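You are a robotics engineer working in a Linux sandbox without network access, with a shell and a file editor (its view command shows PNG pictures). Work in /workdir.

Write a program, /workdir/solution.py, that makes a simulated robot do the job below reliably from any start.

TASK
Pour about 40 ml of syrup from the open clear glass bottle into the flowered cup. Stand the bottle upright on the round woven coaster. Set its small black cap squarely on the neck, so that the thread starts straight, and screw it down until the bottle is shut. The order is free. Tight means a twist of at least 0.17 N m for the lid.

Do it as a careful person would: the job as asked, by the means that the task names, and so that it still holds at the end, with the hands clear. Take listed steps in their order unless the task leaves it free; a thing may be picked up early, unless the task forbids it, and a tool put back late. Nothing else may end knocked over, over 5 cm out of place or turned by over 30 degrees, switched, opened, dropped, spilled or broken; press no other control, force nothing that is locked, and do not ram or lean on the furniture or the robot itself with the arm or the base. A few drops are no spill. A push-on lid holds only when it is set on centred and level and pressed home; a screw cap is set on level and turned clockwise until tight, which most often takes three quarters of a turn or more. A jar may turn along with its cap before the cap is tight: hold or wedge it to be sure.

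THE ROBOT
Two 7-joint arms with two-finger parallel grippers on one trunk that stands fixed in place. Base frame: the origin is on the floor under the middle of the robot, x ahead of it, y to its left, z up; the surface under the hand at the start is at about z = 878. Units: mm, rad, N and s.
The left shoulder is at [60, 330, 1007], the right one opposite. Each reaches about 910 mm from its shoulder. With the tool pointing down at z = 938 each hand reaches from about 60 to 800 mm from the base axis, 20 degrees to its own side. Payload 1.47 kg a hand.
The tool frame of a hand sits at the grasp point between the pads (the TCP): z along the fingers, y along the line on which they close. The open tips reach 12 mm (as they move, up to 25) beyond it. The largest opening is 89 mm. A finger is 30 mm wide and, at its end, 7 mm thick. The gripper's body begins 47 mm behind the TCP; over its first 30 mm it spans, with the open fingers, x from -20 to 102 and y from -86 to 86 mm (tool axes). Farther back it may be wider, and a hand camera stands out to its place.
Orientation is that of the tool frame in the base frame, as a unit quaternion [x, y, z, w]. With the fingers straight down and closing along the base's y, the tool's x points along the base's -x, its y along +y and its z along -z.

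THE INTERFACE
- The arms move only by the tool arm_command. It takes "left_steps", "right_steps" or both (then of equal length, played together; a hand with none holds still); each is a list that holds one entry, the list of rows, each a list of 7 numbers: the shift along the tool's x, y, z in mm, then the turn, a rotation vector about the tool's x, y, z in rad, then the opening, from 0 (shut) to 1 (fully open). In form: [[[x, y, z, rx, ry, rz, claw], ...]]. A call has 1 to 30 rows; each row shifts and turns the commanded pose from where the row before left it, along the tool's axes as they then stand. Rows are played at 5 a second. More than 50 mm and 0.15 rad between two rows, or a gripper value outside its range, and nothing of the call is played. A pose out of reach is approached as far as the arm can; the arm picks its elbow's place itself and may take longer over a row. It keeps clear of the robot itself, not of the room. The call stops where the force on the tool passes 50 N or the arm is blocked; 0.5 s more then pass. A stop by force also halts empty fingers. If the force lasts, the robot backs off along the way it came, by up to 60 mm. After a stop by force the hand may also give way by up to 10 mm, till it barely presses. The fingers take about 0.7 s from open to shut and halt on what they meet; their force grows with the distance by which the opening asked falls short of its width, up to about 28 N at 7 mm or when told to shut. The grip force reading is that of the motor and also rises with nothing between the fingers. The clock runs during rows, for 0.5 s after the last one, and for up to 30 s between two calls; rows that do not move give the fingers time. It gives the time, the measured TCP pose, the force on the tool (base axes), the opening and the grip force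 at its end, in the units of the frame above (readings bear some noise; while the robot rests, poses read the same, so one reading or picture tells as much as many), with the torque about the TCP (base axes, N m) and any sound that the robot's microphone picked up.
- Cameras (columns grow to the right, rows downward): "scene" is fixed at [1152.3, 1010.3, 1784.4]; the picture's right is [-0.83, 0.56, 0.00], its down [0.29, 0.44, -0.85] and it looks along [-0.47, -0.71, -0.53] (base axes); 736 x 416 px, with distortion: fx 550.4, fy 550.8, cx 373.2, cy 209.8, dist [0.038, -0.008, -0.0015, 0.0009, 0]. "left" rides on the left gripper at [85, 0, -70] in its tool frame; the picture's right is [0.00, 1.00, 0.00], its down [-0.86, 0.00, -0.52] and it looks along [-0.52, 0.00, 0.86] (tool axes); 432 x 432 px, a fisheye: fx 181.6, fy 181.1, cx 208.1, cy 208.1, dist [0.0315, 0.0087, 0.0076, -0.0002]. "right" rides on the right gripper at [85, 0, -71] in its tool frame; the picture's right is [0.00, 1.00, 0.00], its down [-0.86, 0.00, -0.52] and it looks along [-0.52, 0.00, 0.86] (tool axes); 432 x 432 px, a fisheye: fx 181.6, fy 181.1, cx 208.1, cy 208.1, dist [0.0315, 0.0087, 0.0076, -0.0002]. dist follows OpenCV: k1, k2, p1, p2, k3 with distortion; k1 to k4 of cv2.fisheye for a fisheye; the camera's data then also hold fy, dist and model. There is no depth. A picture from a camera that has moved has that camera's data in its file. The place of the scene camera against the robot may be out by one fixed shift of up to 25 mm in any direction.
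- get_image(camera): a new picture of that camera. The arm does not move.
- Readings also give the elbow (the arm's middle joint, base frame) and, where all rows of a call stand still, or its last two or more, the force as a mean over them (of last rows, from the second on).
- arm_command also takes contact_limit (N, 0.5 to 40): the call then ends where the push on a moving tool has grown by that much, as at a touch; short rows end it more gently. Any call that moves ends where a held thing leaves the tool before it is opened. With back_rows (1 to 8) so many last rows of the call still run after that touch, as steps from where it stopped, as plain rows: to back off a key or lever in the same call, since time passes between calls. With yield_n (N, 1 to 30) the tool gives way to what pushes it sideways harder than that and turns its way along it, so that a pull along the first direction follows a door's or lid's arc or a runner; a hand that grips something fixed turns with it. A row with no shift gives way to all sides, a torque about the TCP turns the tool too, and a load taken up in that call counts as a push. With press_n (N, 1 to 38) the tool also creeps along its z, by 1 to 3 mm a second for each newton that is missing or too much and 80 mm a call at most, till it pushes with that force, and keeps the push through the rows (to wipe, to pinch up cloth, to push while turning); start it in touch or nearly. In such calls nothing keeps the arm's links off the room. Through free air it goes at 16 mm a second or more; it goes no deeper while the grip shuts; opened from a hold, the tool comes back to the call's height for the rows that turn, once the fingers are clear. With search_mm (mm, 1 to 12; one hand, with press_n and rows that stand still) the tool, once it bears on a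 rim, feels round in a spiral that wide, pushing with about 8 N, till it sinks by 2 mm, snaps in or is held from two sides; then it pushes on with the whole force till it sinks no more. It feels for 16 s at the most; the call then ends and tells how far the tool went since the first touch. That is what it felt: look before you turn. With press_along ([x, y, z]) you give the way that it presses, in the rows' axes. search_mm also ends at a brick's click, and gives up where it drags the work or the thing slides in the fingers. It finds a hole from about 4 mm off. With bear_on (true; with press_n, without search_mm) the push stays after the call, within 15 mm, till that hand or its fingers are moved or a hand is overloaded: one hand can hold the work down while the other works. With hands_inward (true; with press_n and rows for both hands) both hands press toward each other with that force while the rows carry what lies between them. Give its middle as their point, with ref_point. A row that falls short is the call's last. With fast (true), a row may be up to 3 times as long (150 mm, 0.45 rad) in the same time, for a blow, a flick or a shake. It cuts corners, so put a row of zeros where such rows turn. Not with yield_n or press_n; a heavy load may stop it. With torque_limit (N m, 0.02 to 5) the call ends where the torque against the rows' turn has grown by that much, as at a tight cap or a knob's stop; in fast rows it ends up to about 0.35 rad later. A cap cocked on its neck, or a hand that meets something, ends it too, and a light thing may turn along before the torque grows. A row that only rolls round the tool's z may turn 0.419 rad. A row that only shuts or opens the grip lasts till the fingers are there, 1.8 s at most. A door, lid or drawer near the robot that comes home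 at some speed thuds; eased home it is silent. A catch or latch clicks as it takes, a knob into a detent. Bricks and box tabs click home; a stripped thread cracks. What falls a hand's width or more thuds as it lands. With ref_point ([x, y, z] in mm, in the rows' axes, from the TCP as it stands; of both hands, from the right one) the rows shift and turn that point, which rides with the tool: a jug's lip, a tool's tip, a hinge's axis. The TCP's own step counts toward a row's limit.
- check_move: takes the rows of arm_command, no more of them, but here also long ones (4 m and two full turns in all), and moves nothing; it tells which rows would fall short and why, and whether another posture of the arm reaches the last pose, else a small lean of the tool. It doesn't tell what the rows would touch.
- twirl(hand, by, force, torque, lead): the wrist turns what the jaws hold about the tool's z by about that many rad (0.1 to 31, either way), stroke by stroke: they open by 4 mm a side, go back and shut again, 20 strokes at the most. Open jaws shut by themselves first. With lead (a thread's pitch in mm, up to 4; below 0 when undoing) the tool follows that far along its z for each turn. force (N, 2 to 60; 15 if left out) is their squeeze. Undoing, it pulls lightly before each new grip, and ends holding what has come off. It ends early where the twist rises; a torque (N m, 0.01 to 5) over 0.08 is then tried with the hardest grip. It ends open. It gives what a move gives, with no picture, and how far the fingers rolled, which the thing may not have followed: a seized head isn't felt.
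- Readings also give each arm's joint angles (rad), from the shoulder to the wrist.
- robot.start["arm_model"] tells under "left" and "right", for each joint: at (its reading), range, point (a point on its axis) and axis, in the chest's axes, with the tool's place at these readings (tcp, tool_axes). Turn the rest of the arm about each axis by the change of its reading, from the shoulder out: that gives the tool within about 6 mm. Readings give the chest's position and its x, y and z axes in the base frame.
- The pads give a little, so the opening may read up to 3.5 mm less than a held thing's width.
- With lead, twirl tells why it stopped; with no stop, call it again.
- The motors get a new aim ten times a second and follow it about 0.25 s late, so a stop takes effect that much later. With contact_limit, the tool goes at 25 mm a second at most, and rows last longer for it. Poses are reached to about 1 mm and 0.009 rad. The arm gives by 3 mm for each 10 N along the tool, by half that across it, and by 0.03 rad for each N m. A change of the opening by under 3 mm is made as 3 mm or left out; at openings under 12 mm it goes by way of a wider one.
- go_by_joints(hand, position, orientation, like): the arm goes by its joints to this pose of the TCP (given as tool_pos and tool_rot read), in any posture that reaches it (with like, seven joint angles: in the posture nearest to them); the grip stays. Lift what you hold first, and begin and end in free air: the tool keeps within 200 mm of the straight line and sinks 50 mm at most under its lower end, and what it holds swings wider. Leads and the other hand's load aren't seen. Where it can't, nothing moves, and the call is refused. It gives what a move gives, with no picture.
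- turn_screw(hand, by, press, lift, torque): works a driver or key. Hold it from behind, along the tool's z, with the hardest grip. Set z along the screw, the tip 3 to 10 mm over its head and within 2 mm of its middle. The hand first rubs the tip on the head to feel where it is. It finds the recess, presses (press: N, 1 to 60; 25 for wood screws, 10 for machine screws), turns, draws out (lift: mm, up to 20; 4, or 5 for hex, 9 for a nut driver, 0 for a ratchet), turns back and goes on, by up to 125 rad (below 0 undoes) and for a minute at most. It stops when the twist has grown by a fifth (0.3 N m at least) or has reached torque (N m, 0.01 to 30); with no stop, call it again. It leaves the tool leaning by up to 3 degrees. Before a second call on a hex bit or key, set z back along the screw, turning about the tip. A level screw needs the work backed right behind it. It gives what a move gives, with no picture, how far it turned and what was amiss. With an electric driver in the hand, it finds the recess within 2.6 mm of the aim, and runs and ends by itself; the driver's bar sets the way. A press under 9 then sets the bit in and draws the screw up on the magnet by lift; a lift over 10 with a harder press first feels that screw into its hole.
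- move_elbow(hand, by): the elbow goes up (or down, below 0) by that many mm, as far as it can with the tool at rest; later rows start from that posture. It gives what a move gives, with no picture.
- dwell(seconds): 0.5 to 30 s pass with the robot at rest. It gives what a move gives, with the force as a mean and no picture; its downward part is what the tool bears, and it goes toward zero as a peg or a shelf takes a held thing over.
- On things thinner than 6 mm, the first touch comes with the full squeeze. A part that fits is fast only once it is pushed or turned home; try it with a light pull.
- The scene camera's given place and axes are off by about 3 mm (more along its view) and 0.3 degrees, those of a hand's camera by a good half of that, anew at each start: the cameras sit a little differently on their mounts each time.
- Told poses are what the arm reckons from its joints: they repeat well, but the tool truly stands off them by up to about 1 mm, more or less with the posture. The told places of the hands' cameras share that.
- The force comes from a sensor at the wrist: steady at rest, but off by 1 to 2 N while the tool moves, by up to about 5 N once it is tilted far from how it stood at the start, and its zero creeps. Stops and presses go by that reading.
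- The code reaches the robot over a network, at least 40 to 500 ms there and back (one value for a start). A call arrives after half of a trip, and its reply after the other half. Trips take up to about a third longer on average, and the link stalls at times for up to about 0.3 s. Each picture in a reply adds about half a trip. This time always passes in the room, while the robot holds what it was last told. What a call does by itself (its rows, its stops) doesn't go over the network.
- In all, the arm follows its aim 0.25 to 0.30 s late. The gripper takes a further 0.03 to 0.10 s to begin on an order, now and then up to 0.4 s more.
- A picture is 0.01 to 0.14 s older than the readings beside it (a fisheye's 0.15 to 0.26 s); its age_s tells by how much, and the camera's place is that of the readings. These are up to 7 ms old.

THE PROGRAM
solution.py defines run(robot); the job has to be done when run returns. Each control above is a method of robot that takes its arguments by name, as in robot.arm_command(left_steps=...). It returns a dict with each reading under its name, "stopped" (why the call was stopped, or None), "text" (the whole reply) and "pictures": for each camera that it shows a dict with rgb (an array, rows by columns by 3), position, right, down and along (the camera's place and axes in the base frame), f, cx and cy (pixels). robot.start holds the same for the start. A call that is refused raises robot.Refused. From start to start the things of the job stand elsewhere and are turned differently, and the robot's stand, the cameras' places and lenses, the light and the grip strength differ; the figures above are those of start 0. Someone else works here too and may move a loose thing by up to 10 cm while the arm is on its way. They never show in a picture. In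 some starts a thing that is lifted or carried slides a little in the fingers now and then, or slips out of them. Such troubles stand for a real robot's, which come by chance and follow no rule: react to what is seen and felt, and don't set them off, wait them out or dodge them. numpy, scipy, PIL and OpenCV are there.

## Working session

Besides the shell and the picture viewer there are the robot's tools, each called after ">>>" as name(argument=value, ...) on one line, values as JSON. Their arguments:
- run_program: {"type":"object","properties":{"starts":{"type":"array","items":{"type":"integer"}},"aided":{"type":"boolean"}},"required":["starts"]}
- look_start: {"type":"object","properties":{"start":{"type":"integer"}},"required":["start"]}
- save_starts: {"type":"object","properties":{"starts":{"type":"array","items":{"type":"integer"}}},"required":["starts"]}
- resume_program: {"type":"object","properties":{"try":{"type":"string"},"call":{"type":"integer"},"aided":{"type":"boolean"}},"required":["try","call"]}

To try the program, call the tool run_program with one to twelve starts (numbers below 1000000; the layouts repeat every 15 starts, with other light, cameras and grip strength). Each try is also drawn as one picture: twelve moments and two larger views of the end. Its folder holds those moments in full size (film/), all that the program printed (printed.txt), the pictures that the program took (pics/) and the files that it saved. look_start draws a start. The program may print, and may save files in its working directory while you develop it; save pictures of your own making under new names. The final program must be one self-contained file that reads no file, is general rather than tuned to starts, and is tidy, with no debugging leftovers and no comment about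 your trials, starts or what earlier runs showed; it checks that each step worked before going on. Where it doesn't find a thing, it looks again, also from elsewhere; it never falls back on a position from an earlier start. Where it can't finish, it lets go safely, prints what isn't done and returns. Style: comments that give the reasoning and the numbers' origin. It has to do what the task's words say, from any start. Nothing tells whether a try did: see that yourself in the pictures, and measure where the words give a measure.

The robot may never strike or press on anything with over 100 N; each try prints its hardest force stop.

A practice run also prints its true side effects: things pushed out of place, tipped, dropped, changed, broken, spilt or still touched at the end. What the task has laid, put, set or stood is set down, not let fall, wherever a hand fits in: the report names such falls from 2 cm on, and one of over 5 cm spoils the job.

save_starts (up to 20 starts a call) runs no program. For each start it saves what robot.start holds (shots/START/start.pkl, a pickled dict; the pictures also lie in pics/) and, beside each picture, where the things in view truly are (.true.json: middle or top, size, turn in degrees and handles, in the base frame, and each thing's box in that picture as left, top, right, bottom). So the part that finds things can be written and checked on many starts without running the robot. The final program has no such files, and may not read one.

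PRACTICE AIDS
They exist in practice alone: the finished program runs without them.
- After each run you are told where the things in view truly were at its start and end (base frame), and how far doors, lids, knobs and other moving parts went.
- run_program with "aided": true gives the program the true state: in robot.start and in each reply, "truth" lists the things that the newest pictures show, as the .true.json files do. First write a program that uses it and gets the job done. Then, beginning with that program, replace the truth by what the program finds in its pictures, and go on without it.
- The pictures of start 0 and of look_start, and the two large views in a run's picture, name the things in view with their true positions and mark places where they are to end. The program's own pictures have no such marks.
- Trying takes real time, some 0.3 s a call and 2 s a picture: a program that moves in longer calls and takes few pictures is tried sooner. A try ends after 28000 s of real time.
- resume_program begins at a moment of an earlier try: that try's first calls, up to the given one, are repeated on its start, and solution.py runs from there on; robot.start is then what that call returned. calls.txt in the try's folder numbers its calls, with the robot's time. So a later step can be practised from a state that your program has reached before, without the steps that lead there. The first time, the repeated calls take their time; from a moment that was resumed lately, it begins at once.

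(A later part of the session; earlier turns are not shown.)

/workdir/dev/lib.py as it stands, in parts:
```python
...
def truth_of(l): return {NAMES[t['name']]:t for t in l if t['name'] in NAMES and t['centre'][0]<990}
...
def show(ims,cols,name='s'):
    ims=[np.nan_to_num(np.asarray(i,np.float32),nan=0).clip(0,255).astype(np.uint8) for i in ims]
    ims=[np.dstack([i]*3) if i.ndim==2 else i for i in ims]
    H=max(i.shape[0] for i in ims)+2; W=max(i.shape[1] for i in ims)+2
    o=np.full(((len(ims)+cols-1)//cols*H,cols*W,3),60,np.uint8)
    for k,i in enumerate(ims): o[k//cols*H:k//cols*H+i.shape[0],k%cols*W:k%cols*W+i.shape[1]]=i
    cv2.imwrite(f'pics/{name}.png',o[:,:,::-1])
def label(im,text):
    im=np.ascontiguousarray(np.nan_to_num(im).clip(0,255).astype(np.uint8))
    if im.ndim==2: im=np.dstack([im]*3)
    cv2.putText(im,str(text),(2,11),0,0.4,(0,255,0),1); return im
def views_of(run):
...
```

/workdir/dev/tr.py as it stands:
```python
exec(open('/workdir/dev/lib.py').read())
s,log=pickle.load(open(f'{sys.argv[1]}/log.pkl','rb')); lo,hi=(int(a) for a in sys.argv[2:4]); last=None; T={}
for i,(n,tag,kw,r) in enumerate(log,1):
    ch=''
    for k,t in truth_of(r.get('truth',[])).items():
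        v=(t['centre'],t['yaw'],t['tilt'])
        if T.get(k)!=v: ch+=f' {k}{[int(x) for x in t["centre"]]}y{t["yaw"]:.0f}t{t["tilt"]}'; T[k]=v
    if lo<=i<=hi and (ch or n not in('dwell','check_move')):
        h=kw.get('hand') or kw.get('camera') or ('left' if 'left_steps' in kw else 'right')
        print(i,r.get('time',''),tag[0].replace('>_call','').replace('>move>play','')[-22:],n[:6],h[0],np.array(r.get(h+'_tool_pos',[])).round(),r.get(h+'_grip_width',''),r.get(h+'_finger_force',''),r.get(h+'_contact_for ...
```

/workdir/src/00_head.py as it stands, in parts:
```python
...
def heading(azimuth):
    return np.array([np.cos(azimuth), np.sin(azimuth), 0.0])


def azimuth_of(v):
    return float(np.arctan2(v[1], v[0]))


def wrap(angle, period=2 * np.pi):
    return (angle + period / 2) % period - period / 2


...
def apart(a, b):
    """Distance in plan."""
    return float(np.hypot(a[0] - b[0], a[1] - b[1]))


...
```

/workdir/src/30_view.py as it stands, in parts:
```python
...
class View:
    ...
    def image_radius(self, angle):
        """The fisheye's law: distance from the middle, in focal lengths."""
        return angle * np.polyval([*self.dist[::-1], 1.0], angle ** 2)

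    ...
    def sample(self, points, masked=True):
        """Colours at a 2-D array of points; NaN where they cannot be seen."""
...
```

```bash
cd /workdir; python3 dev/tr.py runs/010_start1 190 290 | cut -c1-200; cat runs/010_start1/printed.txt | cut -c1-300 | tail -22
```

```text
190 342.9 cap>pick_cap arm_co r [ 580. -199.  903.] 61.9 0.0 [0.3, -0.1, -0.4]  
191 344.2 cap>pick_cap>grip>play arm_co r [ 580. -200.  904.] 35.6 28.1 [0.3, 0.1, 0.1]   cap[580, -198, 891]y-90t0
192 345.7 cap>pick_cap arm_co r [ 580. -200.  966.] 35.6 27.9 [0.5, 0.3, -0.6]   cap[580, -198, 954]y-90t0
194  cap>pick_cap>picture get_im r []     
195 350.2 cap>pick_cap arm_co r [ 449.  -96. 1120.] 35.6 27.8 [0.1, -0.1, -0.5]   cap[449, -95, 1107]y-90t0
197  cap>seat_cap>picture get_im r []     
198 352.8 cap>seat_cap arm_co r [ 450.  -95. 1096.] 35.6 28.1 [0.4, 0.2, -0.5]   cap[449, -94, 1084]y-90t0
200  cap>seat_cap>picture get_im r []     
201 355.0 cap>seat_cap arm_co r [ 450.  -95. 1092.] 35.6 28.2 [0.3, 0.2, -0.4]   cap[450, -94, 1079]y-90t0
202 356.7 ap>seat_cap>lower>play arm_co r [ 450.  -95. 1087.] 35.6 28.5 [0.5, 0.2, -0.7] STOP  cap[450, -94, 1074]y-90t0
203 375.2 cap>seat_cap>play arm_co r [ 454.  -97. 1072.] 35.6 27.7 [-6.8, 0.0, 6.1]   bottle[452, -95, 972]y-27t1 cap[454, -95, 1059]y-91t1
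204 377.6 cap>seat_cap>grip>play arm_co r [ 453.  -97. 1072.] 55.6 0.0 [0.4, 0.3, -0.5]   bottle[450, -95, 972]y-27t1 cap[451, -96, 1059]y-91t1
205 378.6 cap>screw_cap arm_co r [ 459.  -99. 1068.] 55.6 0.0 [0.4, 0.0, -0.2]  
206 379.6 recover>grip>play arm_co r [ 459.  -99. 1068.] 88.4 0.2 [0.4, 0.3, -0.5]  
207 381.2 >begin>swing>rise>play arm_co r [ 458.  -99. 1220.] 88.4 0.0 [0.5, 0.4, -0.6]  
208 384.4 _to_one_of>begin>swing go_by_ r [ 520. -169. 1250.] 88.4 0.0 [0.5, 0.4, -0.8]  
210 385.4 ok>survey>go_to_one_of arm_co r [ 520. -171. 1250.] 88.4 0.0 [0.4, 0.2, -0.8]  
212  ap>look>survey>picture get_im r []     
214 390.6 e_vantage>go_to_one_of arm_co r [ 473. -157. 1047.] 88.4 0.1 [0.3, 0.3, -0.4]  
216  p>look>observe>picture get_im r []     
218 394.2 e_vantage>go_to_one_of arm_co r [ 463. -126. 1058.] 88.4 0.0 [0.8, 0.0, -0.7]  
220  p>look>observe>picture get_im r []     
221 396.9 recover>grip>play arm_co r [ 462. -126. 1057.] 88.4 0.2 [0.2, 0.3, -0.7]  
223 398.9 e_vantage>go_to_one_of arm_co r [ 462. -126. 1057.] 88.4 0.1 [0.3, 0.1, -0.6]  
225  p>look>observe>picture get_im r []     
227 403.0 ttle>park>go_to_one_of arm_co r [ 380. -400. 1251.] 88.4 0.0 [0.1, 0.5, -0.4]  
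228 404.4 side>release>grip>play arm_co l [444. -92. 956.] 88.7 0.0 [-0.5, -0.4, 0.6]   bottle[449, -95, 971]y-27t0 cap[449, -95, 1058]y-91t0
229 406.2 ut_aside>release>shift arm_co l [ 376.  -39. 1006.] 88.7 0.2 [-0.2, -0.6, 0.2]  
230 408.1 >begin>swing>rise>play arm_co l [ 376.  -39. 1220.] 88.7 0.1 [-0.5, -0.3, 0.6]  
231 413.0 _to_one_of>begin>swing go_by_ l [ 380.  400. 1250.] 88.7 0.0 [0.0, 0.0, 0.5]  
233 414.0 ttle>park>go_to_one_of arm_co l [ 380.  399. 1250.] 88.7 0.2 [0.2, 0.2, 0.4]  
235 418.0 e_vantage>go_to_one_of arm_co r [ 434. -159. 1141.] 88.4 0.0 [0.1, 0.3, -0.5]  
237  e>look>observe>picture get_im r []     
239 422.1 e_vantage>go_to_one_of arm_co r [ 401. -137. 1138.] 88.4 0.1 [0.2, 0.1, -0.8]  
241  e>look>observe>picture get_im r []     
243 426.7 ttle>park>go_to_one_of arm_co r [ 380. -400. 1250.] 88.4 0.0 [0.3, 0.3, -0.5]  
244 431.9 recover>grip>play arm_co r [ 380. -400. 1250.] 88.4 0.0 [0.2, 0.2, -0.6]  
246 436.3 e_vantage>go_to_one_of arm_co r [ 396. -130. 1048.] 88.4 0.0 [0.3, 0.2, -0.7]  
248  p>look>observe>picture get_im r []     
250 441.7 e_vantage>go_to_one_of arm_co r [ 433. -157. 1138.] 88.4 0.1 [0.4, 0.2, -0.9]  
252  e>look>observe>picture get_im r []     
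254 445.9 e_vantage>go_to_one_of arm_co r [ 400. -138. 1139.] 88.4 0.0 [0.5, 0.2, -0.7]  
256  e>look>observe>picture get_im r []     
258 450.5 ttle>park>go_to_one_of arm_co r [ 380. -399. 1250.] 88.4 0.1 [0.4, 0.3, -0.8]  
259 458.2 recover>grip>play arm_co r [ 380. -401. 1250.] 88.4 0.1 [0.3, 0.5, -0.6]  
261 462.1 e_vantage>go_to_one_of arm_co r [ 393. -128. 1047.] 88.4 0.1 [0.2, 0.5, -0.5]  
263  p>look>observe>picture get_im r []     
265 466.7 e_vantage>go_to_one_of arm_co r [ 434. -157. 1139.] 88.4 0.0 [0.3, 0.5, -0.8]  
267  e>look>observe>picture get_im r []     
269 471.0 e_vantage>go_to_one_of arm_co r [ 400. -137. 1138.] 88.4 0.1 [0.3, 0.2, -0.9]  
271  e>look>observe>picture get_im r []     
273 474.8 ttle>park>go_to_one_of arm_co r [ 379. -400. 1250.] 88.4 0.0 [0.7, 0.4, -0.9]  
274 481.4 recover>grip>play arm_co r [ 379. -400. 1250.] 88.4 0.1 [0.5, 0.3, -0.9]  
276 485.2 e_vantage>go_to_one_of arm_co r [ 392. -129. 1047.] 88.4 0.0 [0.6, 0.3, -0.7]  
278  p>look>observe>picture get_im r []     
280 490.0 e_vantage>go_to_one_of arm_co r [ 434. -157. 1139.] 88.4 0.0 [0.5, 0.8, -0.6]  
282  e>look>observe>picture get_im r []     
284 494.3 e_vantage>go_to_one_of arm_co r [ 401. -137. 1139.] 88.4 0.0 [0.4, 0.3, -0.7]  
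286  e>look>observe>picture get_im r []     
288 498.8 ttle>park>go_to_one_of arm_co r [ 380. -399. 1250.] 88.4 0.0 [0.4, 0.4, -0.8]  
held cap [ 0.    0.   22.99] [-0.3  -1.36 23.51] {'name': 'lid', 'centre': [449.0, -95.0, 1107.0], 'size': [36.0, 36.0, 22.0], 'yaw': -90.0, 'tilt': 0, 'foot_top_z': [1096.0, 1118.0]}
neck [449. -96. 880.] {'name': 'syrup bottle', 'centre': [450.0, -95.0, 972.0], 'size': [75.0, 52.0, 183.0], 'yaw': -26.0, 'tilt': 0, 'foot_top_z': [880.0, 1063.0]}
held cap [ 0.    0.   22.99] [-0.8  -0.85 23.5 ] {'name': 'lid', 'centre': [449.0, -94.0, 1084.0], 'size': [36.0, 36.0, 22.0], 'yaw': -90.0, 'tilt': 0, 'foot_top_z': [1073.0, 1095.0]}
neck [449. -96. 880.] {'name': 'syrup bottle', 'centre': [450.0, -95.0, 972.0], 'size': [75.0, 52.0, 183.0], 'yaw': -26.0, 'tilt': 0, 'foot_top_z': [880.0, 1063.0]}
  203 375.2 cap>seat_cap>play>_call arm_command None {'the right tool went since the first touch': [4.2, -1.3, 0.5]} 
Setback: the right hand did not arrive (out of reach).
Setback: the cap cannot be reached with the bottle here.
Setback: no clear way for the arm.
Setback: no clear way for the arm.
Setback: no clear way for the arm.
Setback: no clear way for the arm.
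Traceback (most recent call last):
  File "solution.py", line 1172, in run
    try: _run(robot)
         ~~~~^^^^^^^
  File "solution.py", line 1143, in run
    job.attempt(step)
    ~~~~~~~~~~~^^^^^^
  File "solution.py", line 1136, in attempt
    raise GiveUp("too many setbacks")
<run_path>.GiveUp: too many setbacks
calls 288 time 498.8
```

```bash
cd /workdir; cat > /tmp/a.py <<'E'
exec(open('/workdir/dev/lib.py').read())
s,log=pickle.load(open('runs/010_start1/log.pkl','rb'))
for i in range(201,207):
    n,tag,kw,r=log[i-1]
    print(i,n,{k:(np.round(v,3).tolist() if k.endswith('steps') else v) for k,v in kw.items()} if i in (205,) else list(kw))
    print('   ',r['right_tool_pos'],Rotation.from_quat(r['right_tool_rot']).as_matrix().round(3).tolist(),r['right_joint angles'],r['right_contact_force'],r['right_wrist_torque'])
    if i in(202,203,205): print(r['text'][:400])
print(s['arm_model']['right']['range'])
E
python3 /tmp/a.py
```

```text
201 arm_command ['right_steps']
    [450.1, -95.0, 1091.6] [[1.0, -0.006, 0.004], [-0.006, -1.0, 0.006], [0.004, -0.006, -1.0]] [0.565, -0.082, -0.024, 1.777, 0.0, 1.44, 0.55] [0.3, 0.2, -0.4] [-0.04, 0.05, 0.01]
202 arm_command ['right_steps', 'contact_limit']
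    [450.2, -94.9, 1086.6] [[1.0, -0.006, 0.004], [-0.006, -1.0, 0.006], [0.004, -0.006, -1.0]] [0.564, -0.084, -0.023, 1.794, 0.0, 1.426, 0.55] [0.5, 0.2, -0.7] [-0.03, 0.07, 0.0]
time: 356.7
left_tool_pos: [444.4, -92.3, 955.7]
left_tool_rot: [0.28, 0.819, -0.163, 0.473]
left_contact_force: [-0.3, -0.8, 0.3]
left_wrist_torque: [0.06, -0.05, 0.1]
left_grip_width: 51.7
left_finger_force: 27.8
left_joint angles: [1.122, 0.075, -0.314, 2.192, -2.524, 0.201, -0.511]
left_elbow: [106.1, 272.0, 1295.0]
right_tool_pos: [450.2, -94.9, 1086.6]
right_tool_rot: [1.0, -0.003, 0.002, -0
203 arm_command ['right_steps', 'press_n', 'search_mm', 'press_along']
    [454.5, -96.6, 1071.6] [[1.0, -0.016, -0.012], [-0.016, -1.0, 0.008], [-0.012, -0.008, -1.0]] [0.541, -0.065, -0.012, 1.812, 0.012, 1.401, 0.541] [-6.8, 0.0, 6.1] [-0.06, 0.48, -0.01]
time: 375.2
left_tool_pos: [446.2, -92.0, 956.3]
left_tool_rot: [0.277, 0.822, -0.166, 0.469]
left_contact_force: [3.2, -0.3, 0.7]
left_mean force: [-0.41, -0.01, 1.34]
left_wrist_torque: [0.03, 0.41, 0.13]
left_grip_width: 51.7
left_finger_force: 26.6
left_joint angles: [1.117, 0.08, -0.316, 2.18, -2.527, 0.183, -0.499]
left_elbow: [106.9, 270.9, 1294.9]
right_tool_pos: [454.5, -96.6, 1071.6]
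rig
204 arm_command ['right_steps']
    [452.8, -96.8, 1071.5] [[1.0, -0.016, -0.008], [-0.016, -1.0, 0.008], [-0.008, -0.008, -1.0]] [0.543, -0.072, -0.012, 1.82, 0.009, 1.396, 0.545] [0.4, 0.3, -0.5] [-0.03, 0.07, 0.01]
205 arm_command {'right_steps': [[[1.791, -0.362, 0.488, -0.008, 0.008, 0.0, 0.629]]]}
    [459.0, -99.0, 1067.5] [[1.0, -0.016, 0.006], [-0.016, -1.0, -0.004], [0.006, 0.004, -1.0]] [0.539, -0.066, -0.012, 1.827, -0.007, 1.375, 0.546] [0.4, 0.0, -0.2] [0.0, 0.05, 0.01]
time: 378.6
left_tool_pos: [444.2, -92.5, 956.1]
left_tool_rot: [0.28, 0.818, -0.164, 0.474]
left_contact_force: [0.0, -0.3, 0.4]
left_wrist_torque: [-0.01, -0.13, 0.07]
left_grip_width: 51.7
left_finger_force: 27.1
left_joint angles: [1.122, 0.075, -0.312, 2.194, -2.527, 0.204, -0.508]
left_elbow: [105.9, 272.0, 1295.1]
right_tool_pos: [459.0, -99.0, 1067.5]
right_tool_rot: [1.0, -0.008, 0.003, 0
206 arm_command ['right_steps']
    [459.0, -98.8, 1067.7] [[1.0, -0.016, 0.008], [-0.016, -1.0, -0.004], [0.008, 0.004, -1.0]] [0.539, -0.066, -0.01, 1.827, -0.007, 1.375, 0.546] [0.4, 0.3, -0.5] [-0.05, 0.06, 0.01]
[[-3.05433, 3.05433], [-2.02458, 2.05949], [-3.05433, 3.05433], [-0.05236, 3.15905], [-3.05433, 3.05433], [-1.65806, 3.10669], [-3.05433, 3.05433]]
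```

```bash
cd /workdir; cat > dev/slides.py <<'E'
exec(open('/workdir/dev/lib.py').read())
for run in sys.argv[1:]:
    try: s,log=pickle.load(open(f'{run}/log.pkl','rb'))
    except Exception as e: print(run,'no log'); continue
    print(run); last={}
    for i,(n,tag,kw,r) in enumerate(log,1):
        T=truth_of(r.get('truth',[]))
        for h in HANDS:
            if h+'_tool_pos' not in r or r[h+'_finger_force']<15: 
                if h+'_tool_pos' in r: last.pop(h,None)
                continue
            k='bottle' if r[h+'_grip_width']>42 else 'cap'
            if k not in T: continue
            R=Rotation.from_quat(r[h+'_tool_rot']).as_matrix(); c=R.T@(np.array(T[k]['centre'])-r[h+'_tool_pos'])
            if np.linalg.norm(c)>120: continue
            if h in last and np.linalg.norm(c-last[h][0])>3: print('  ',i,r['time'],h,k,last[h][0].round(),'->',c.round(),'z',last[h][1],r[h+'_tool_pos'][2],'dt',round(r['time']-last[h][2],1),'tilt',T[k]['tilt'],(tag[0] if isinstance(tag,tuple) else tag)[-30:])
            last[h]=(c,r[h+'_tool_pos'][2],r['time'])
E
python3 dev/slides.py runs/00[3-9]* runs/010*
```

```text
runs/003_start6
runs/004_start6
   17 44.0 left bottle [-4.  1.  4.] -> [-1. -0.  5.] z 995.4 969.0 dt 5.1 tilt 74 
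runs/005_start6
runs/006_start6
   9 62.5 right cap [-1. -0. 29.] -> [ 1. -2. 36.] z 1107.8 1099.9 dt 18.5 tilt 0 
runs/007_start6
runs/008_start0
runs/008_start1
runs/008_start2
runs/009_start6
   52 87.2 left bottle [-17.  -0.  -4.] -> [-13.  -0.  -2.] z 984.3 1040.8 dt 6.0 tilt 75 pour>pulse>carry>move>play
   64 115.7 left bottle [-13.  -1.  -2.] -> [-7. -0.  1.] z 984.5 1040.0 dt 5.9 tilt 75 pour>pulse>carry>move>play
   71 132.8 left bottle [-7. -0. -0.] -> [-1.  0.  2.] z 1040.4 995.5 dt 4.6 tilt 5 pour>pulse>carry>move>play
   83 163.0 left bottle [-1. -0.  2.] -> [ 4. -0.  4.] z 1039.8 994.9 dt 5.0 tilt 5 pour>pulse>carry>move>play
   88 175.1 left bottle [5. 0. 4.] -> [10.  0.  6.] z 985.1 1040.3 dt 6.0 tilt 75 pour>pulse>carry>move>play
   107 223.1 left bottle [10. -0.  6.] -> [17.  1.  7.] z 1039.5 995.4 dt 5.5 tilt 7 pour>pulse>carry>move>play
   143 281.9 right cap [ 1. -0. 14.] -> [1. 1. 9.] z 965.6 1120.3 dt 4.1 tilt 1 cap>pick_cap>move>play
   167 368.3 left bottle [-14.  -0. -10.] -> [-12.   0.  -9.] z 954.4 989.5 dt 3.1 tilt 0 r>bring_bottle>carry>move>play
runs/010_start1
   41 64.0 left bottle [-17.   2.  -2.] -> [-14.   1.  -1.] z 955.9 998.1 dt 6.7 tilt 0 g_bottle>carry>move>play>_call
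   82 144.8 left bottle [-16.   2.  -2.] -> [-9.  1. -1.] z 1001.4 963.8 dt 4.9 tilt 1 pour>set_down>lower>play>_call
   89 157.8 left bottle [-18.   1.  -4.] -> [-11.   1.  -1.] z 954.6 1039.3 dt 4.9 tilt 75 ur>pulse>carry>move>play>_call
   128 233.6 left bottle [-15.   1.  -2.] -> [-11.   1.  -5.] z 1039.4 1002.1 dt 3.0 tilt 94 pour>pulse>move>play>_call
runs/010_start13
   53 91.9 left bottle [-17.  -0.  -3.] -> [-11.  -0.  -2.] z 955.5 1040.0 dt 4.9 tilt 75 ur>pulse>carry>move>play>_call
   89 160.8 left bottle [-17.  -1.  -4.] -> [15.  0. 17.] z 954.9 1039.8 dt 4.9 tilt 75 ur>pulse>carry>move>play>_call
   125 227.2 left bottle [-17.   0.  -3.] -> [15. -1. 18.] z 955.1 1040.1 dt 5.0 tilt 75 ur>pulse>carry>move>play>_call
   134 239.9 left bottle [14.  0. 17.] -> [18.  0. 18.] z 1001.8 1040.4 dt 2.2 tilt 74 pour>pulse>move>play>_call
   143 258.8 left bottle [-17.  -0.  -3.] -> [12.  0. 17.] z 954.6 1040.4 dt 5.0 tilt 74 ur>pulse>carry>move>play>_call
   169 300.4 left bottle [-17.  -1.  -5.] -> [24. -0. 16.] z 954.6 1001.7 dt 4.6 tilt 4 g_bottle>carry>move>play>_call
```

```bash
cd /workdir; cat > /tmp/a.py <<'E'
exec(open('/workdir/dev/lib.py').read())
for run in sorted(glob.glob('runs/00[3-7]*')):
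    s,log=pickle.load(open(f'{run}/log.pkl','rb')); print(run,len(log)); last=None
    for i,(n,tag,kw,r) in enumerate(log,1):
        T=truth_of(r.get('truth',[]))
        if 'cap' in T and 'right_tool_pos' in r:
            v=(T['cap']['centre'],T['cap']['tilt'])
            if v!=last: print('  ',i,r['time'],n,r['right_tool_pos'],r['right_grip_width'],r['right_finger_force'],v,r.get('stopped'))
            last=v
E
python3 /tmp/a.py | cut -c1-220
```

```text
runs/003_start6 64
runs/004_start6 124
   2 10.6 go_by_joints [300.1, -560.0, 1250.1] 88.8 0.1 ([580.0, -200.0, 891.0], 0) None
runs/005_start6 33
   2 10.6 go_by_joints [300.1, -560.0, 1250.1] 88.8 0.1 ([580.0, -200.0, 891.0], 0) None
   15 30.8 arm_command [580.2, -199.3, 907.9] 35.3 27.8 ([580.0, -199.0, 891.0], 0) None
   16 32.6 arm_command [580.4, -200.0, 1000.2] 35.3 27.8 ([580.0, -200.0, 983.0], 0) None
   18 35.2 arm_command [554.6, -115.2, 1129.3] 0.0 21.6 ([358.0, -249.0, 899.0], 138) stopped in row 8 (right hand): the held thing left the tool; the commanded pose is now the measured one
   21 39.6 arm_command [515.4, 23.4, 1104.8] 0.0 21.0 ([526.0, -262.0, 898.0], 90) None
runs/006_start6 15
   1 38.4 arm_command [513.1, 22.4, 1123.8] 35.3 28.2 ([513.0, 24.0, 1094.0], 0) None
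   3 40.0 arm_command [514.5, 23.6, 1109.0] 35.3 27.5 ([515.0, 25.0, 1080.0], 0) None
   5 41.8 arm_command [514.3, 23.6, 1108.3] 35.3 27.7 ([515.0, 25.0, 1079.0], 4) stopped in row 4 (right hand): the force on the tool changed by as much as was asked; the commanded pose now lies on the row's line, as far
   9 62.5 twirl [514.4, 22.6, 1099.9] 0.0 22.0 ([516.0, 24.0, 1064.0], 0) the grip shut on nothing
   11 78.2 twirl [514.0, 23.0, 1100.5] 0.0 22.5 ([515.0, 24.0, 1064.0], 0) the grip shut on nothing
runs/007_start6 14
   1 65.0 arm_command [515.4, 24.7, 1077.5] 55.7 0.1 ([516.0, 24.0, 1063.0], 0) None
   4 91.6 twirl [515.9, 23.5, 1076.7] 53.2 0.1 ([516.0, 23.0, 1062.0], 0) the twist at the wrist rose to the torque asked for
   7 95.2 arm_command [515.9, 23.6, 1076.6] 35.3 28.1 ([516.0, 24.0, 1062.0], 0) stopped in row 3 (right hand): the torque grew by the amount asked; the commanded pose is now the measured one
   13 100.2 arm_command [515.7, 24.0, 1076.4] 55.2 0.1 ([516.0, 24.0, 1061.0], 0) None
```

```bash
cd /workdir; cat > /tmp/a.py <<'E'
exec(open('/workdir/dev/lib.py').read())
s,log=pickle.load(open('runs/005_start6/log.pkl','rb'))
for i in range(14,22):
    n,tag,kw,r=log[i-1]
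    print(i,n,{k:(np.round(v[0],2).tolist() if k.endswith('steps') else v) for k,v in kw.items()})
    print('    ',r.get('time'),r.get('right_tool_pos'),r.get('right_grip_width'),r.get('stopped'),[l for l in r['text'].split('\n') if 'sound' in l or 'heard' in l], list(k for k in r if not k.startswith(('left','right'))))
E
python3 /tmp/a.py | cut -c1-700; ls runs/005_start6 runs/005_start6/film
```

```text
14 get_image {'camera': 'right'}
     None None None None [] ['stopped', 'text', 'taken', 'truth', 'pictures']
15 arm_command {'right_steps': [[0, 0, 0, 0, 0, 0, 0]]}
     30.8 [580.2, -199.3, 907.9] 35.3 None [] ['stopped', 'text', 'time', 'chest position', 'chest axes', 'truth', 'pictures']
16 arm_command {'right_steps': [[0.1, 0.03, -18.42, 0.0, 0.0, -0.0, 0.0], [0.11, 0.02, -18.42, 0.0, 0.0, -0.0, 0.0], [0.12, 0.0, -18.42, 0.0, 0.0, -0.0, 0.0], [0.13, -0.01, -18.42, 0.0, 0.0, -0.0, 0.0], [0.13, -0.02, -18.42, 0.0, 0.0, -0.0, 0.0]]}
     32.6 [580.4, -200.0, 1000.2] 35.3 None [] ['stopped', 'text', 'time', 'chest position', 'chest axes', 'truth', 'pictures']
17 get_image {'camera': 'right'}
     None None None None [] ['stopped', 'text', 'taken', 'truth', 'pictures']
18 arm_command {'right_steps': [[-0.01, 0.16, -25.96, 0.0, 0.0, -0.11, 0.0], [-0.01, 0.14, -25.96, 0.0, 0.0, -0.11, 0.0], [-0.01, 0.13, -25.96, 0.0, 0.0, -0.11, 0.0], [-0.01, 0.11, -25.96, 0.0, 0.0, -0.11, 0.0], [-0.01, 0.1, -25.96, 0.0, 0.0, -0.11, 0.0], [-37.17, 10.83, 0.17, -0.0, 0.0, 0.0, 0.0], [-37.17, 10.83, 0.17, -0.0, 0.0, 0.0, 0.0], [-37.17, 10.83, 0.17, -0.0, 0.0, 0.0, 0.0], [-37.17, 10.83, 0.17, -0.0, 0.0, 0.0, 0.0], [-37.17, 10.83, 0.17, -0.0, 0.0, 0.0, 0.0], [-37.17, 10.83, 0.17, -0.0, 0.0, 0.0, 0.0]]}
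     35.2 [554.6, -115.2, 1129.3] 0.0 stopped in row 8 (right hand): the held thing left the tool; the commanded pose is now the measured one ['heard: thud'] ['stopped', 'text', 'time', 'chest position', 'chest axes', 'heard', 'stopped in row 8 (right hand)', 'truth', 'pictures']
19 get_image {'camera': 'right'}
     None None None None [] ['stopped', 'text', 'taken', 'truth', 'pictures']
20 get_image {'camera': 'scene'}
     None None None None [] ['stopped', 'text', 'taken', 'truth', 'pictures']
21 arm_command {'right_steps': [[-9.23, 2.64, 1.5, -0.0, -0.0, 0.0, 0.0], [-9.23, 2.64, 1.51, -0.0, -0.0, 0.0, 0.0], [-9.23, 2.64, 1.52, -0.0, -0.0, 0.0, 0.0], [-9.23, 2.64, 1.52, -0.0, -0.0, 0.0, 0.0], [-9.23, 2.64, 1.53, -0.0, -0.0, 0.0, 0.0], [-9.23, 2.64, 1.54, -0.0, -0.0, 0.0, 0.0], [-9.23, 2.64, 1.55, -0.0, -0.0, 0.0, 0.0], [-9.22, 2.64, 1.56, -0.0, -0.0, 0.0, 0.0], [-9.22, 2.64, 1.56, -0.0, -0.0, 0.0, 0.0], [-9.22, 2.64, 1.57, -0.0, -0.0, 0.0, 0.0], [-9.22, 2.64, 1.58, -0.0, -0.0, 0.0, 0.0], [-9.22, 2.64, 1.59, -0.0, -0.0, 0.0, 0.0], [-9.22, 2.64, 1.6, -0.0, -0.0, 0.0, 0.0], [-9.22, 2.64, 1.6, -0.0, -0.0, 0.0, 0.0], [-9.21, 2.64, 1.61, -0.0, -0.0, 0.0, 0.0]]}
     39.6 [515.4, 23.4, 1104.8] 0.0 None [] ['stopped', 'text', 'time', 'chest position', 'chest axes', 'truth', 'pictures']
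runs/005_start6:
calls.txt
film
film.png
log.pkl
pics
printed.txt
solution.py

runs/005_start6/film:
00_0s.png
01_6s.png
02_13s.png
03_19s.png
04_25s.png
05_31s.png
06_36s.png
07_43s.png
08_63s.png
09_79s.png
10_82s.png
11_83s.png
```

```bash
cd /workdir; cat > /tmp/a.py <<'E'
exec(open('/workdir/dev/lib.py').read())
ims=[]
for run in ('runs/010_start1','runs/010_start13'):
    V=[v for v in views_of(run) if 'regrip' in v[0][0]]
    for tag,h,v,T,now in V[0:7:2]:
        ims.append(v.raw)
show(ims,4)
E
python3 /tmp/a.py
```

```text
(no output)
```

View /workdir/pics/s.png

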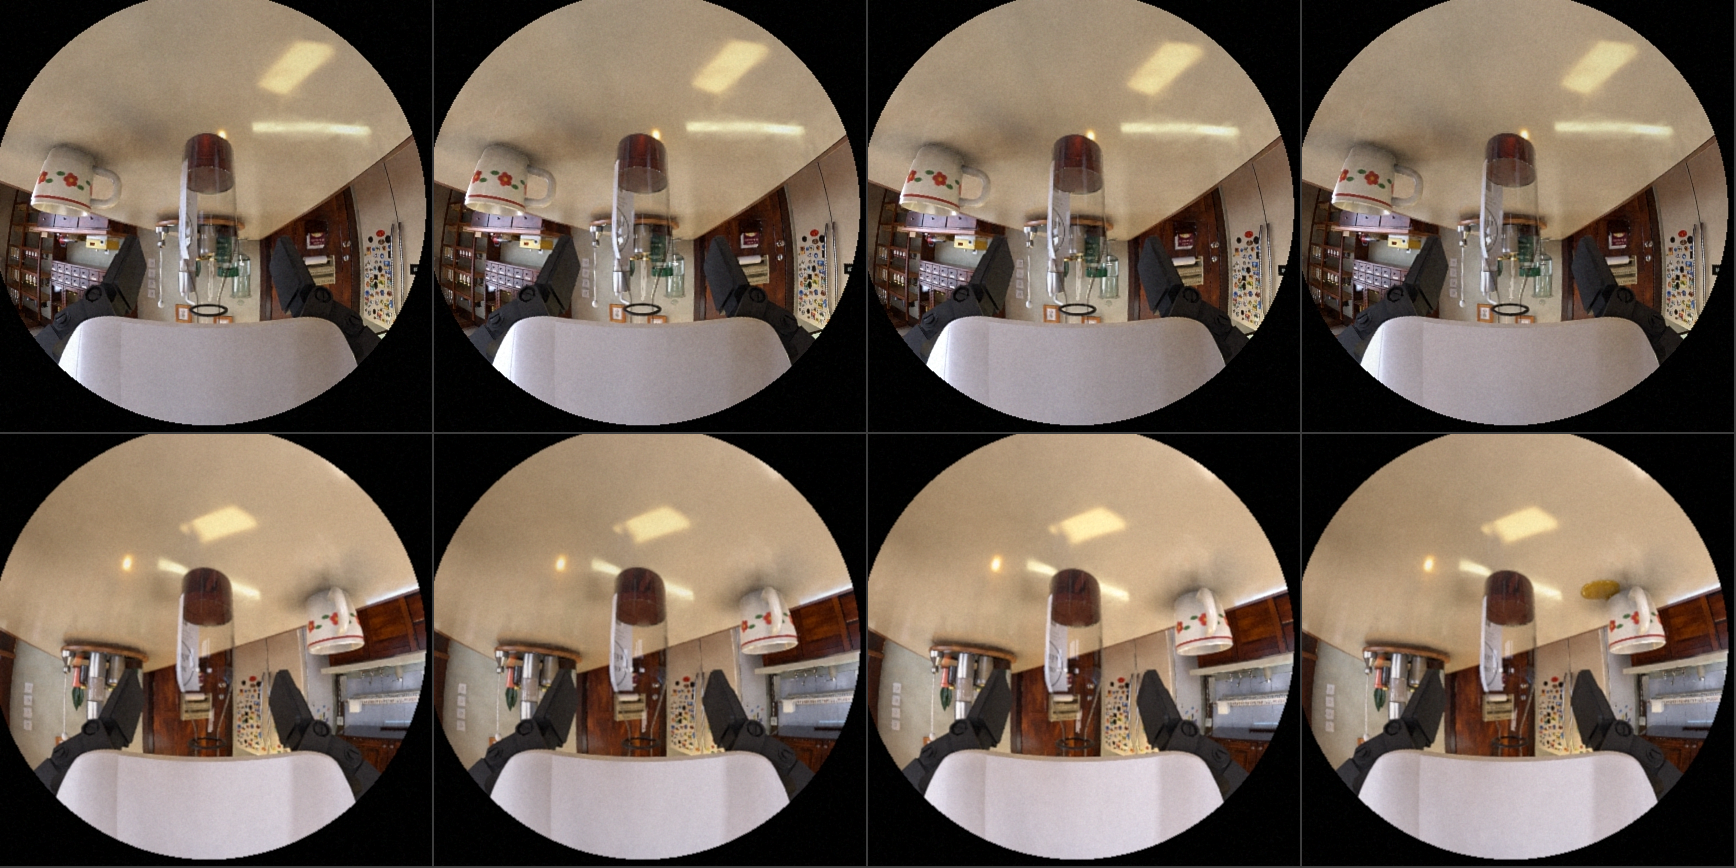

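```bash
cd /workdir; cat >> dev/lib.py <<'E'
def pix(view,P):
    P=np.asarray(P,float); local=(P-view.lens)@view.axes.T; off=np.linalg.norm(local[...,:2],axis=-1)+1e-9
    return view.middle+view.focal*local[...,:2]*(view.image_radius(np.arctan2(off,local[...,2]))/off)[...,None]
def crop(view,target,half,n=200,masked=False):
    "upright pinhole crop round a 3-D point, `half` mm each way"
    d=target-view.lens; d=d/np.linalg.norm(d); r=np.cross(d,UP); r/=np.linalg.norm(r); u=np.cross(r,d)
    a=np.linspace(-half,half,n); P=target+a[None,:,None]*r-a[:,None,None]*u
    def to(Q):
        q=np.asarray(Q,float)-view.lens; q=q*((target-view.lens)@d/(q@d))[...,None]+view.lens-target
        return np.stack([(q@r+half),(half-q@u)],-1)/(2*half)*(n-1)
    return view.sample(P,masked),to
def dots(im,to,Q,col=(0,255,0)):
    for x,y in to(np.reshape(Q,(-1,3))):
        if 0<=x<im.shape[1]-1 and 0<=y<im.shape[0]-1: im[int(round(y)),int(round(x))]=col
    return im
def stack(tag): return tag[0] if isinstance(tag,tuple) else tag
E
cat > /tmp/a.py <<'E'
exec(open('/workdir/dev/lib.py').read())
ims=[]
for run in ('runs/008_start0','runs/008_start1','runs/008_start2','runs/009_start6','runs/010_start1','runs/010_start13'):
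    V=views_of(run); print(run,[stack(v[0])[-40:] for v in V][:3],len(V))
    for tag,h,v,T,now in V:
        s=stack(tag)
        if ('inspect' in s or 'grasp' in s or '008' in run) and 'bottle' in T and apart(v.lens,T['bottle']['centre'])<450:
            c=np.array(T['bottle']['centre']); im,_=crop(v,c-20*UP,110,240); ims.append(label(im,f"{run[-7:]} {wrap(rad(T['bottle']['yaw'])-azimuth_of(c-v.lens))*57.3:.0f}"))
print(len(ims)); show(ims[:28],7)
E
python3 /tmp/a.py
```

```text
runs/008_start0 ['survey', 'survey'] 2
runs/008_start1 ['survey', 'survey', 'bottle'] 7
runs/008_start2 ['survey', 'survey'] 2
runs/009_start6 ['survey>picture', 'survey>picture', 'pour>look>observe>picture'] 29
runs/010_start1 ['survey>picture>_call', 'survey>picture>_call', 'pour>look>observe>picture>_call'] 49
runs/010_start13 ['survey>picture>_call', 'survey>picture>_call', 'pour>look>observe>picture>_call'] 37
29
```

View /workdir/pics/s.png

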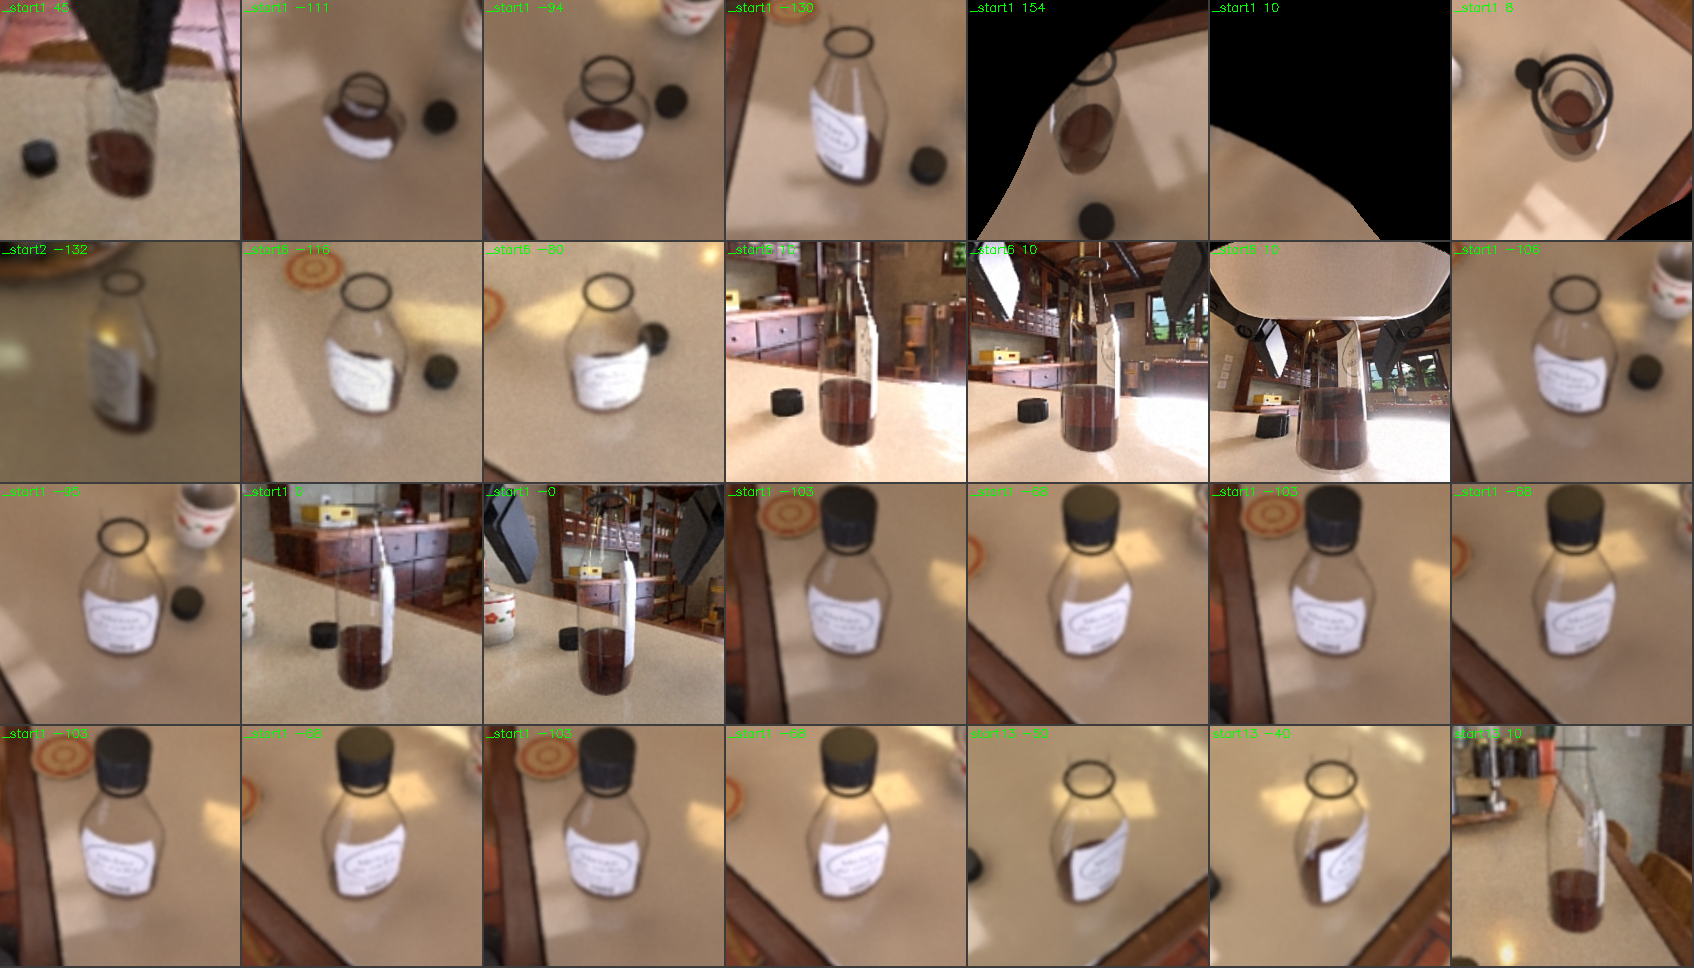

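```bash
cd /workdir; cat > /tmp/a.py <<'E'
exec(open('/workdir/dev/lib.py').read())
ims=[]
for name,half,n in (('cup',70,16),('coaster',70,8),('cap',45,8)):
  L=[]
  for run in ('runs/008_start0','runs/008_start1','runs/008_start2','runs/009_start6','runs/010_start1','runs/010_start13'):
    last=[]
    for tag,h,v,T,now in views_of(run):
        s=stack(tag)
        if name in T and ('survey' in s or 'look' in s or 'pulse' in s or 'pick' in s) and all(np.linalg.norm(v.lens-l)>40 for l in last):
            c=np.array(T[name]['centre'])
            if not np.isfinite(v.sample(c[None,None])).all() or np.linalg.norm(c-v.lens)>520: continue
            last.append(v.lens); im,to=crop(v,c,half,200)
            if name=='cup': dots(im,to,c+[0,0,34]+35*np.array([heading(a) for a in np.arange(0,6.28,0.3)]))
            L.append(label(im,f"{run[-7:]} {np.linalg.norm(c-v.lens):.0f} {T[name]['yaw']:.0f}"))
  print(len(L)); ims+=[L[int(i)] for i in np.linspace(0,len(L)-1,n)]
show(ims,8)
E
python3 /tmp/a.py
```

```text
18
28
22
```

View /workdir/pics/s.png

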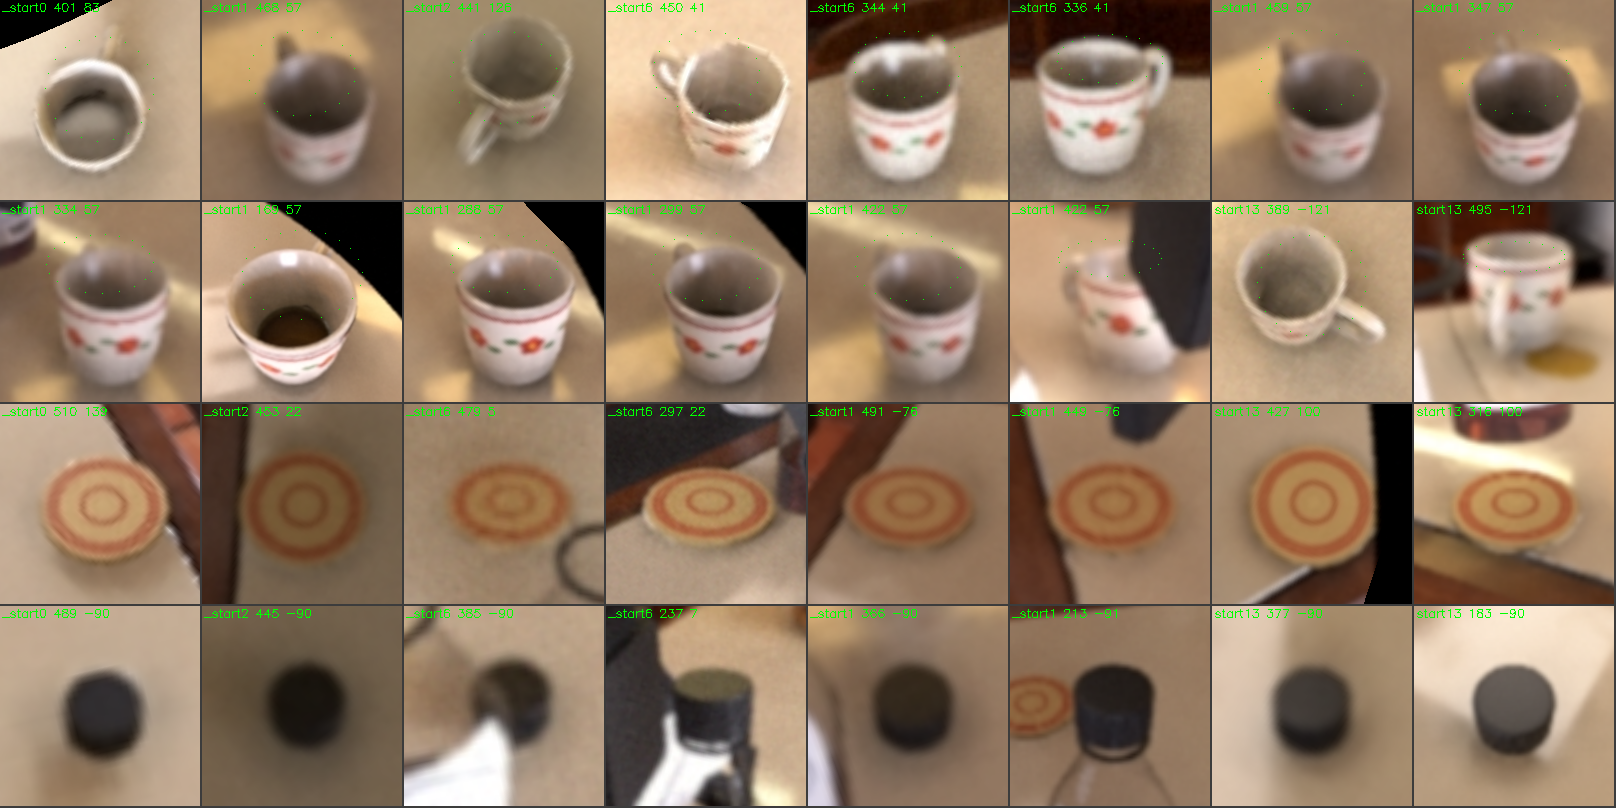

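```bash
cd /workdir; cat > /tmp/a.py <<'E'
exec(open('/workdir/dev/lib.py').read())
import matplotlib; matplotlib.use('Agg'); import matplotlib.pyplot as plt
fig,ax=plt.subplots(2,3,figsize=(16,9))
for j,run in enumerate(('runs/010_start1','runs/010_start13')):
    V=[v for v in views_of(run) if 'regrip' in v[0][0]]
    for tag,h,v,T,now in V[:7]:
        f=at(T['bottle']['centre'],TABLE); yaw=rad(T['bottle']['yaw']); a=heading(yaw)
        if a@(f-v.lens)<0: a=-a
        b=np.cross(UP,a); lat=np.linspace(-10,10,21)
        depth=np.sqrt(1-(lat/SYRUP_B)**2)
        d=np.arange(25,50,0.25); P=f+lat[None,:,None]*b-(d[:,None]-SYRUP_A+SYRUP_A*depth[None])[...,None]*a+3*UP
        g=v.sample(P).mean(axis=(1,2)); ax[j,0].plot(d,g)
        hs=np.arange(10,50,0.25); P=f+lat[None,:,None]*b+(SYRUP_A*depth)[None,:,None]*a+hs[:,None,None]*UP
        g2=v.sample(P).mean(axis=(1,2)); ax[j,1].plot(hs,g2)
        P=f+np.arange(-35,35,.25)[:,None,None]*b+np.linspace(6,12,5)[None,:,None]*UP
        ax[j,2].plot(np.arange(-35,35,.25),v.sample(P).mean(axis=(1,2)))
        def edge(x,g):
            gr=ndimage.gaussian_filter1d(g,3,order=1); k=np.argmax(gr); w=np.clip(gr-gr[k]/2,0,None)*(abs(x-x[k])<3); return (w@x)/w.sum()
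        print(run,f,round(edge(d,g),2),round(edge(hs,g2),2), v.lens)
plt.savefig('pics/s.png')
E
python3 /tmp/a.py
```

```text
Traceback (most recent call last):
  File "/tmp/a.py", line 2, in <module>
    import matplotlib; matplotlib.use('Agg'); import matplotlib.pyplot as plt
    ^^^^^^^^^^^^^^^^^
ModuleNotFoundError: No module named 'matplotlib'
```

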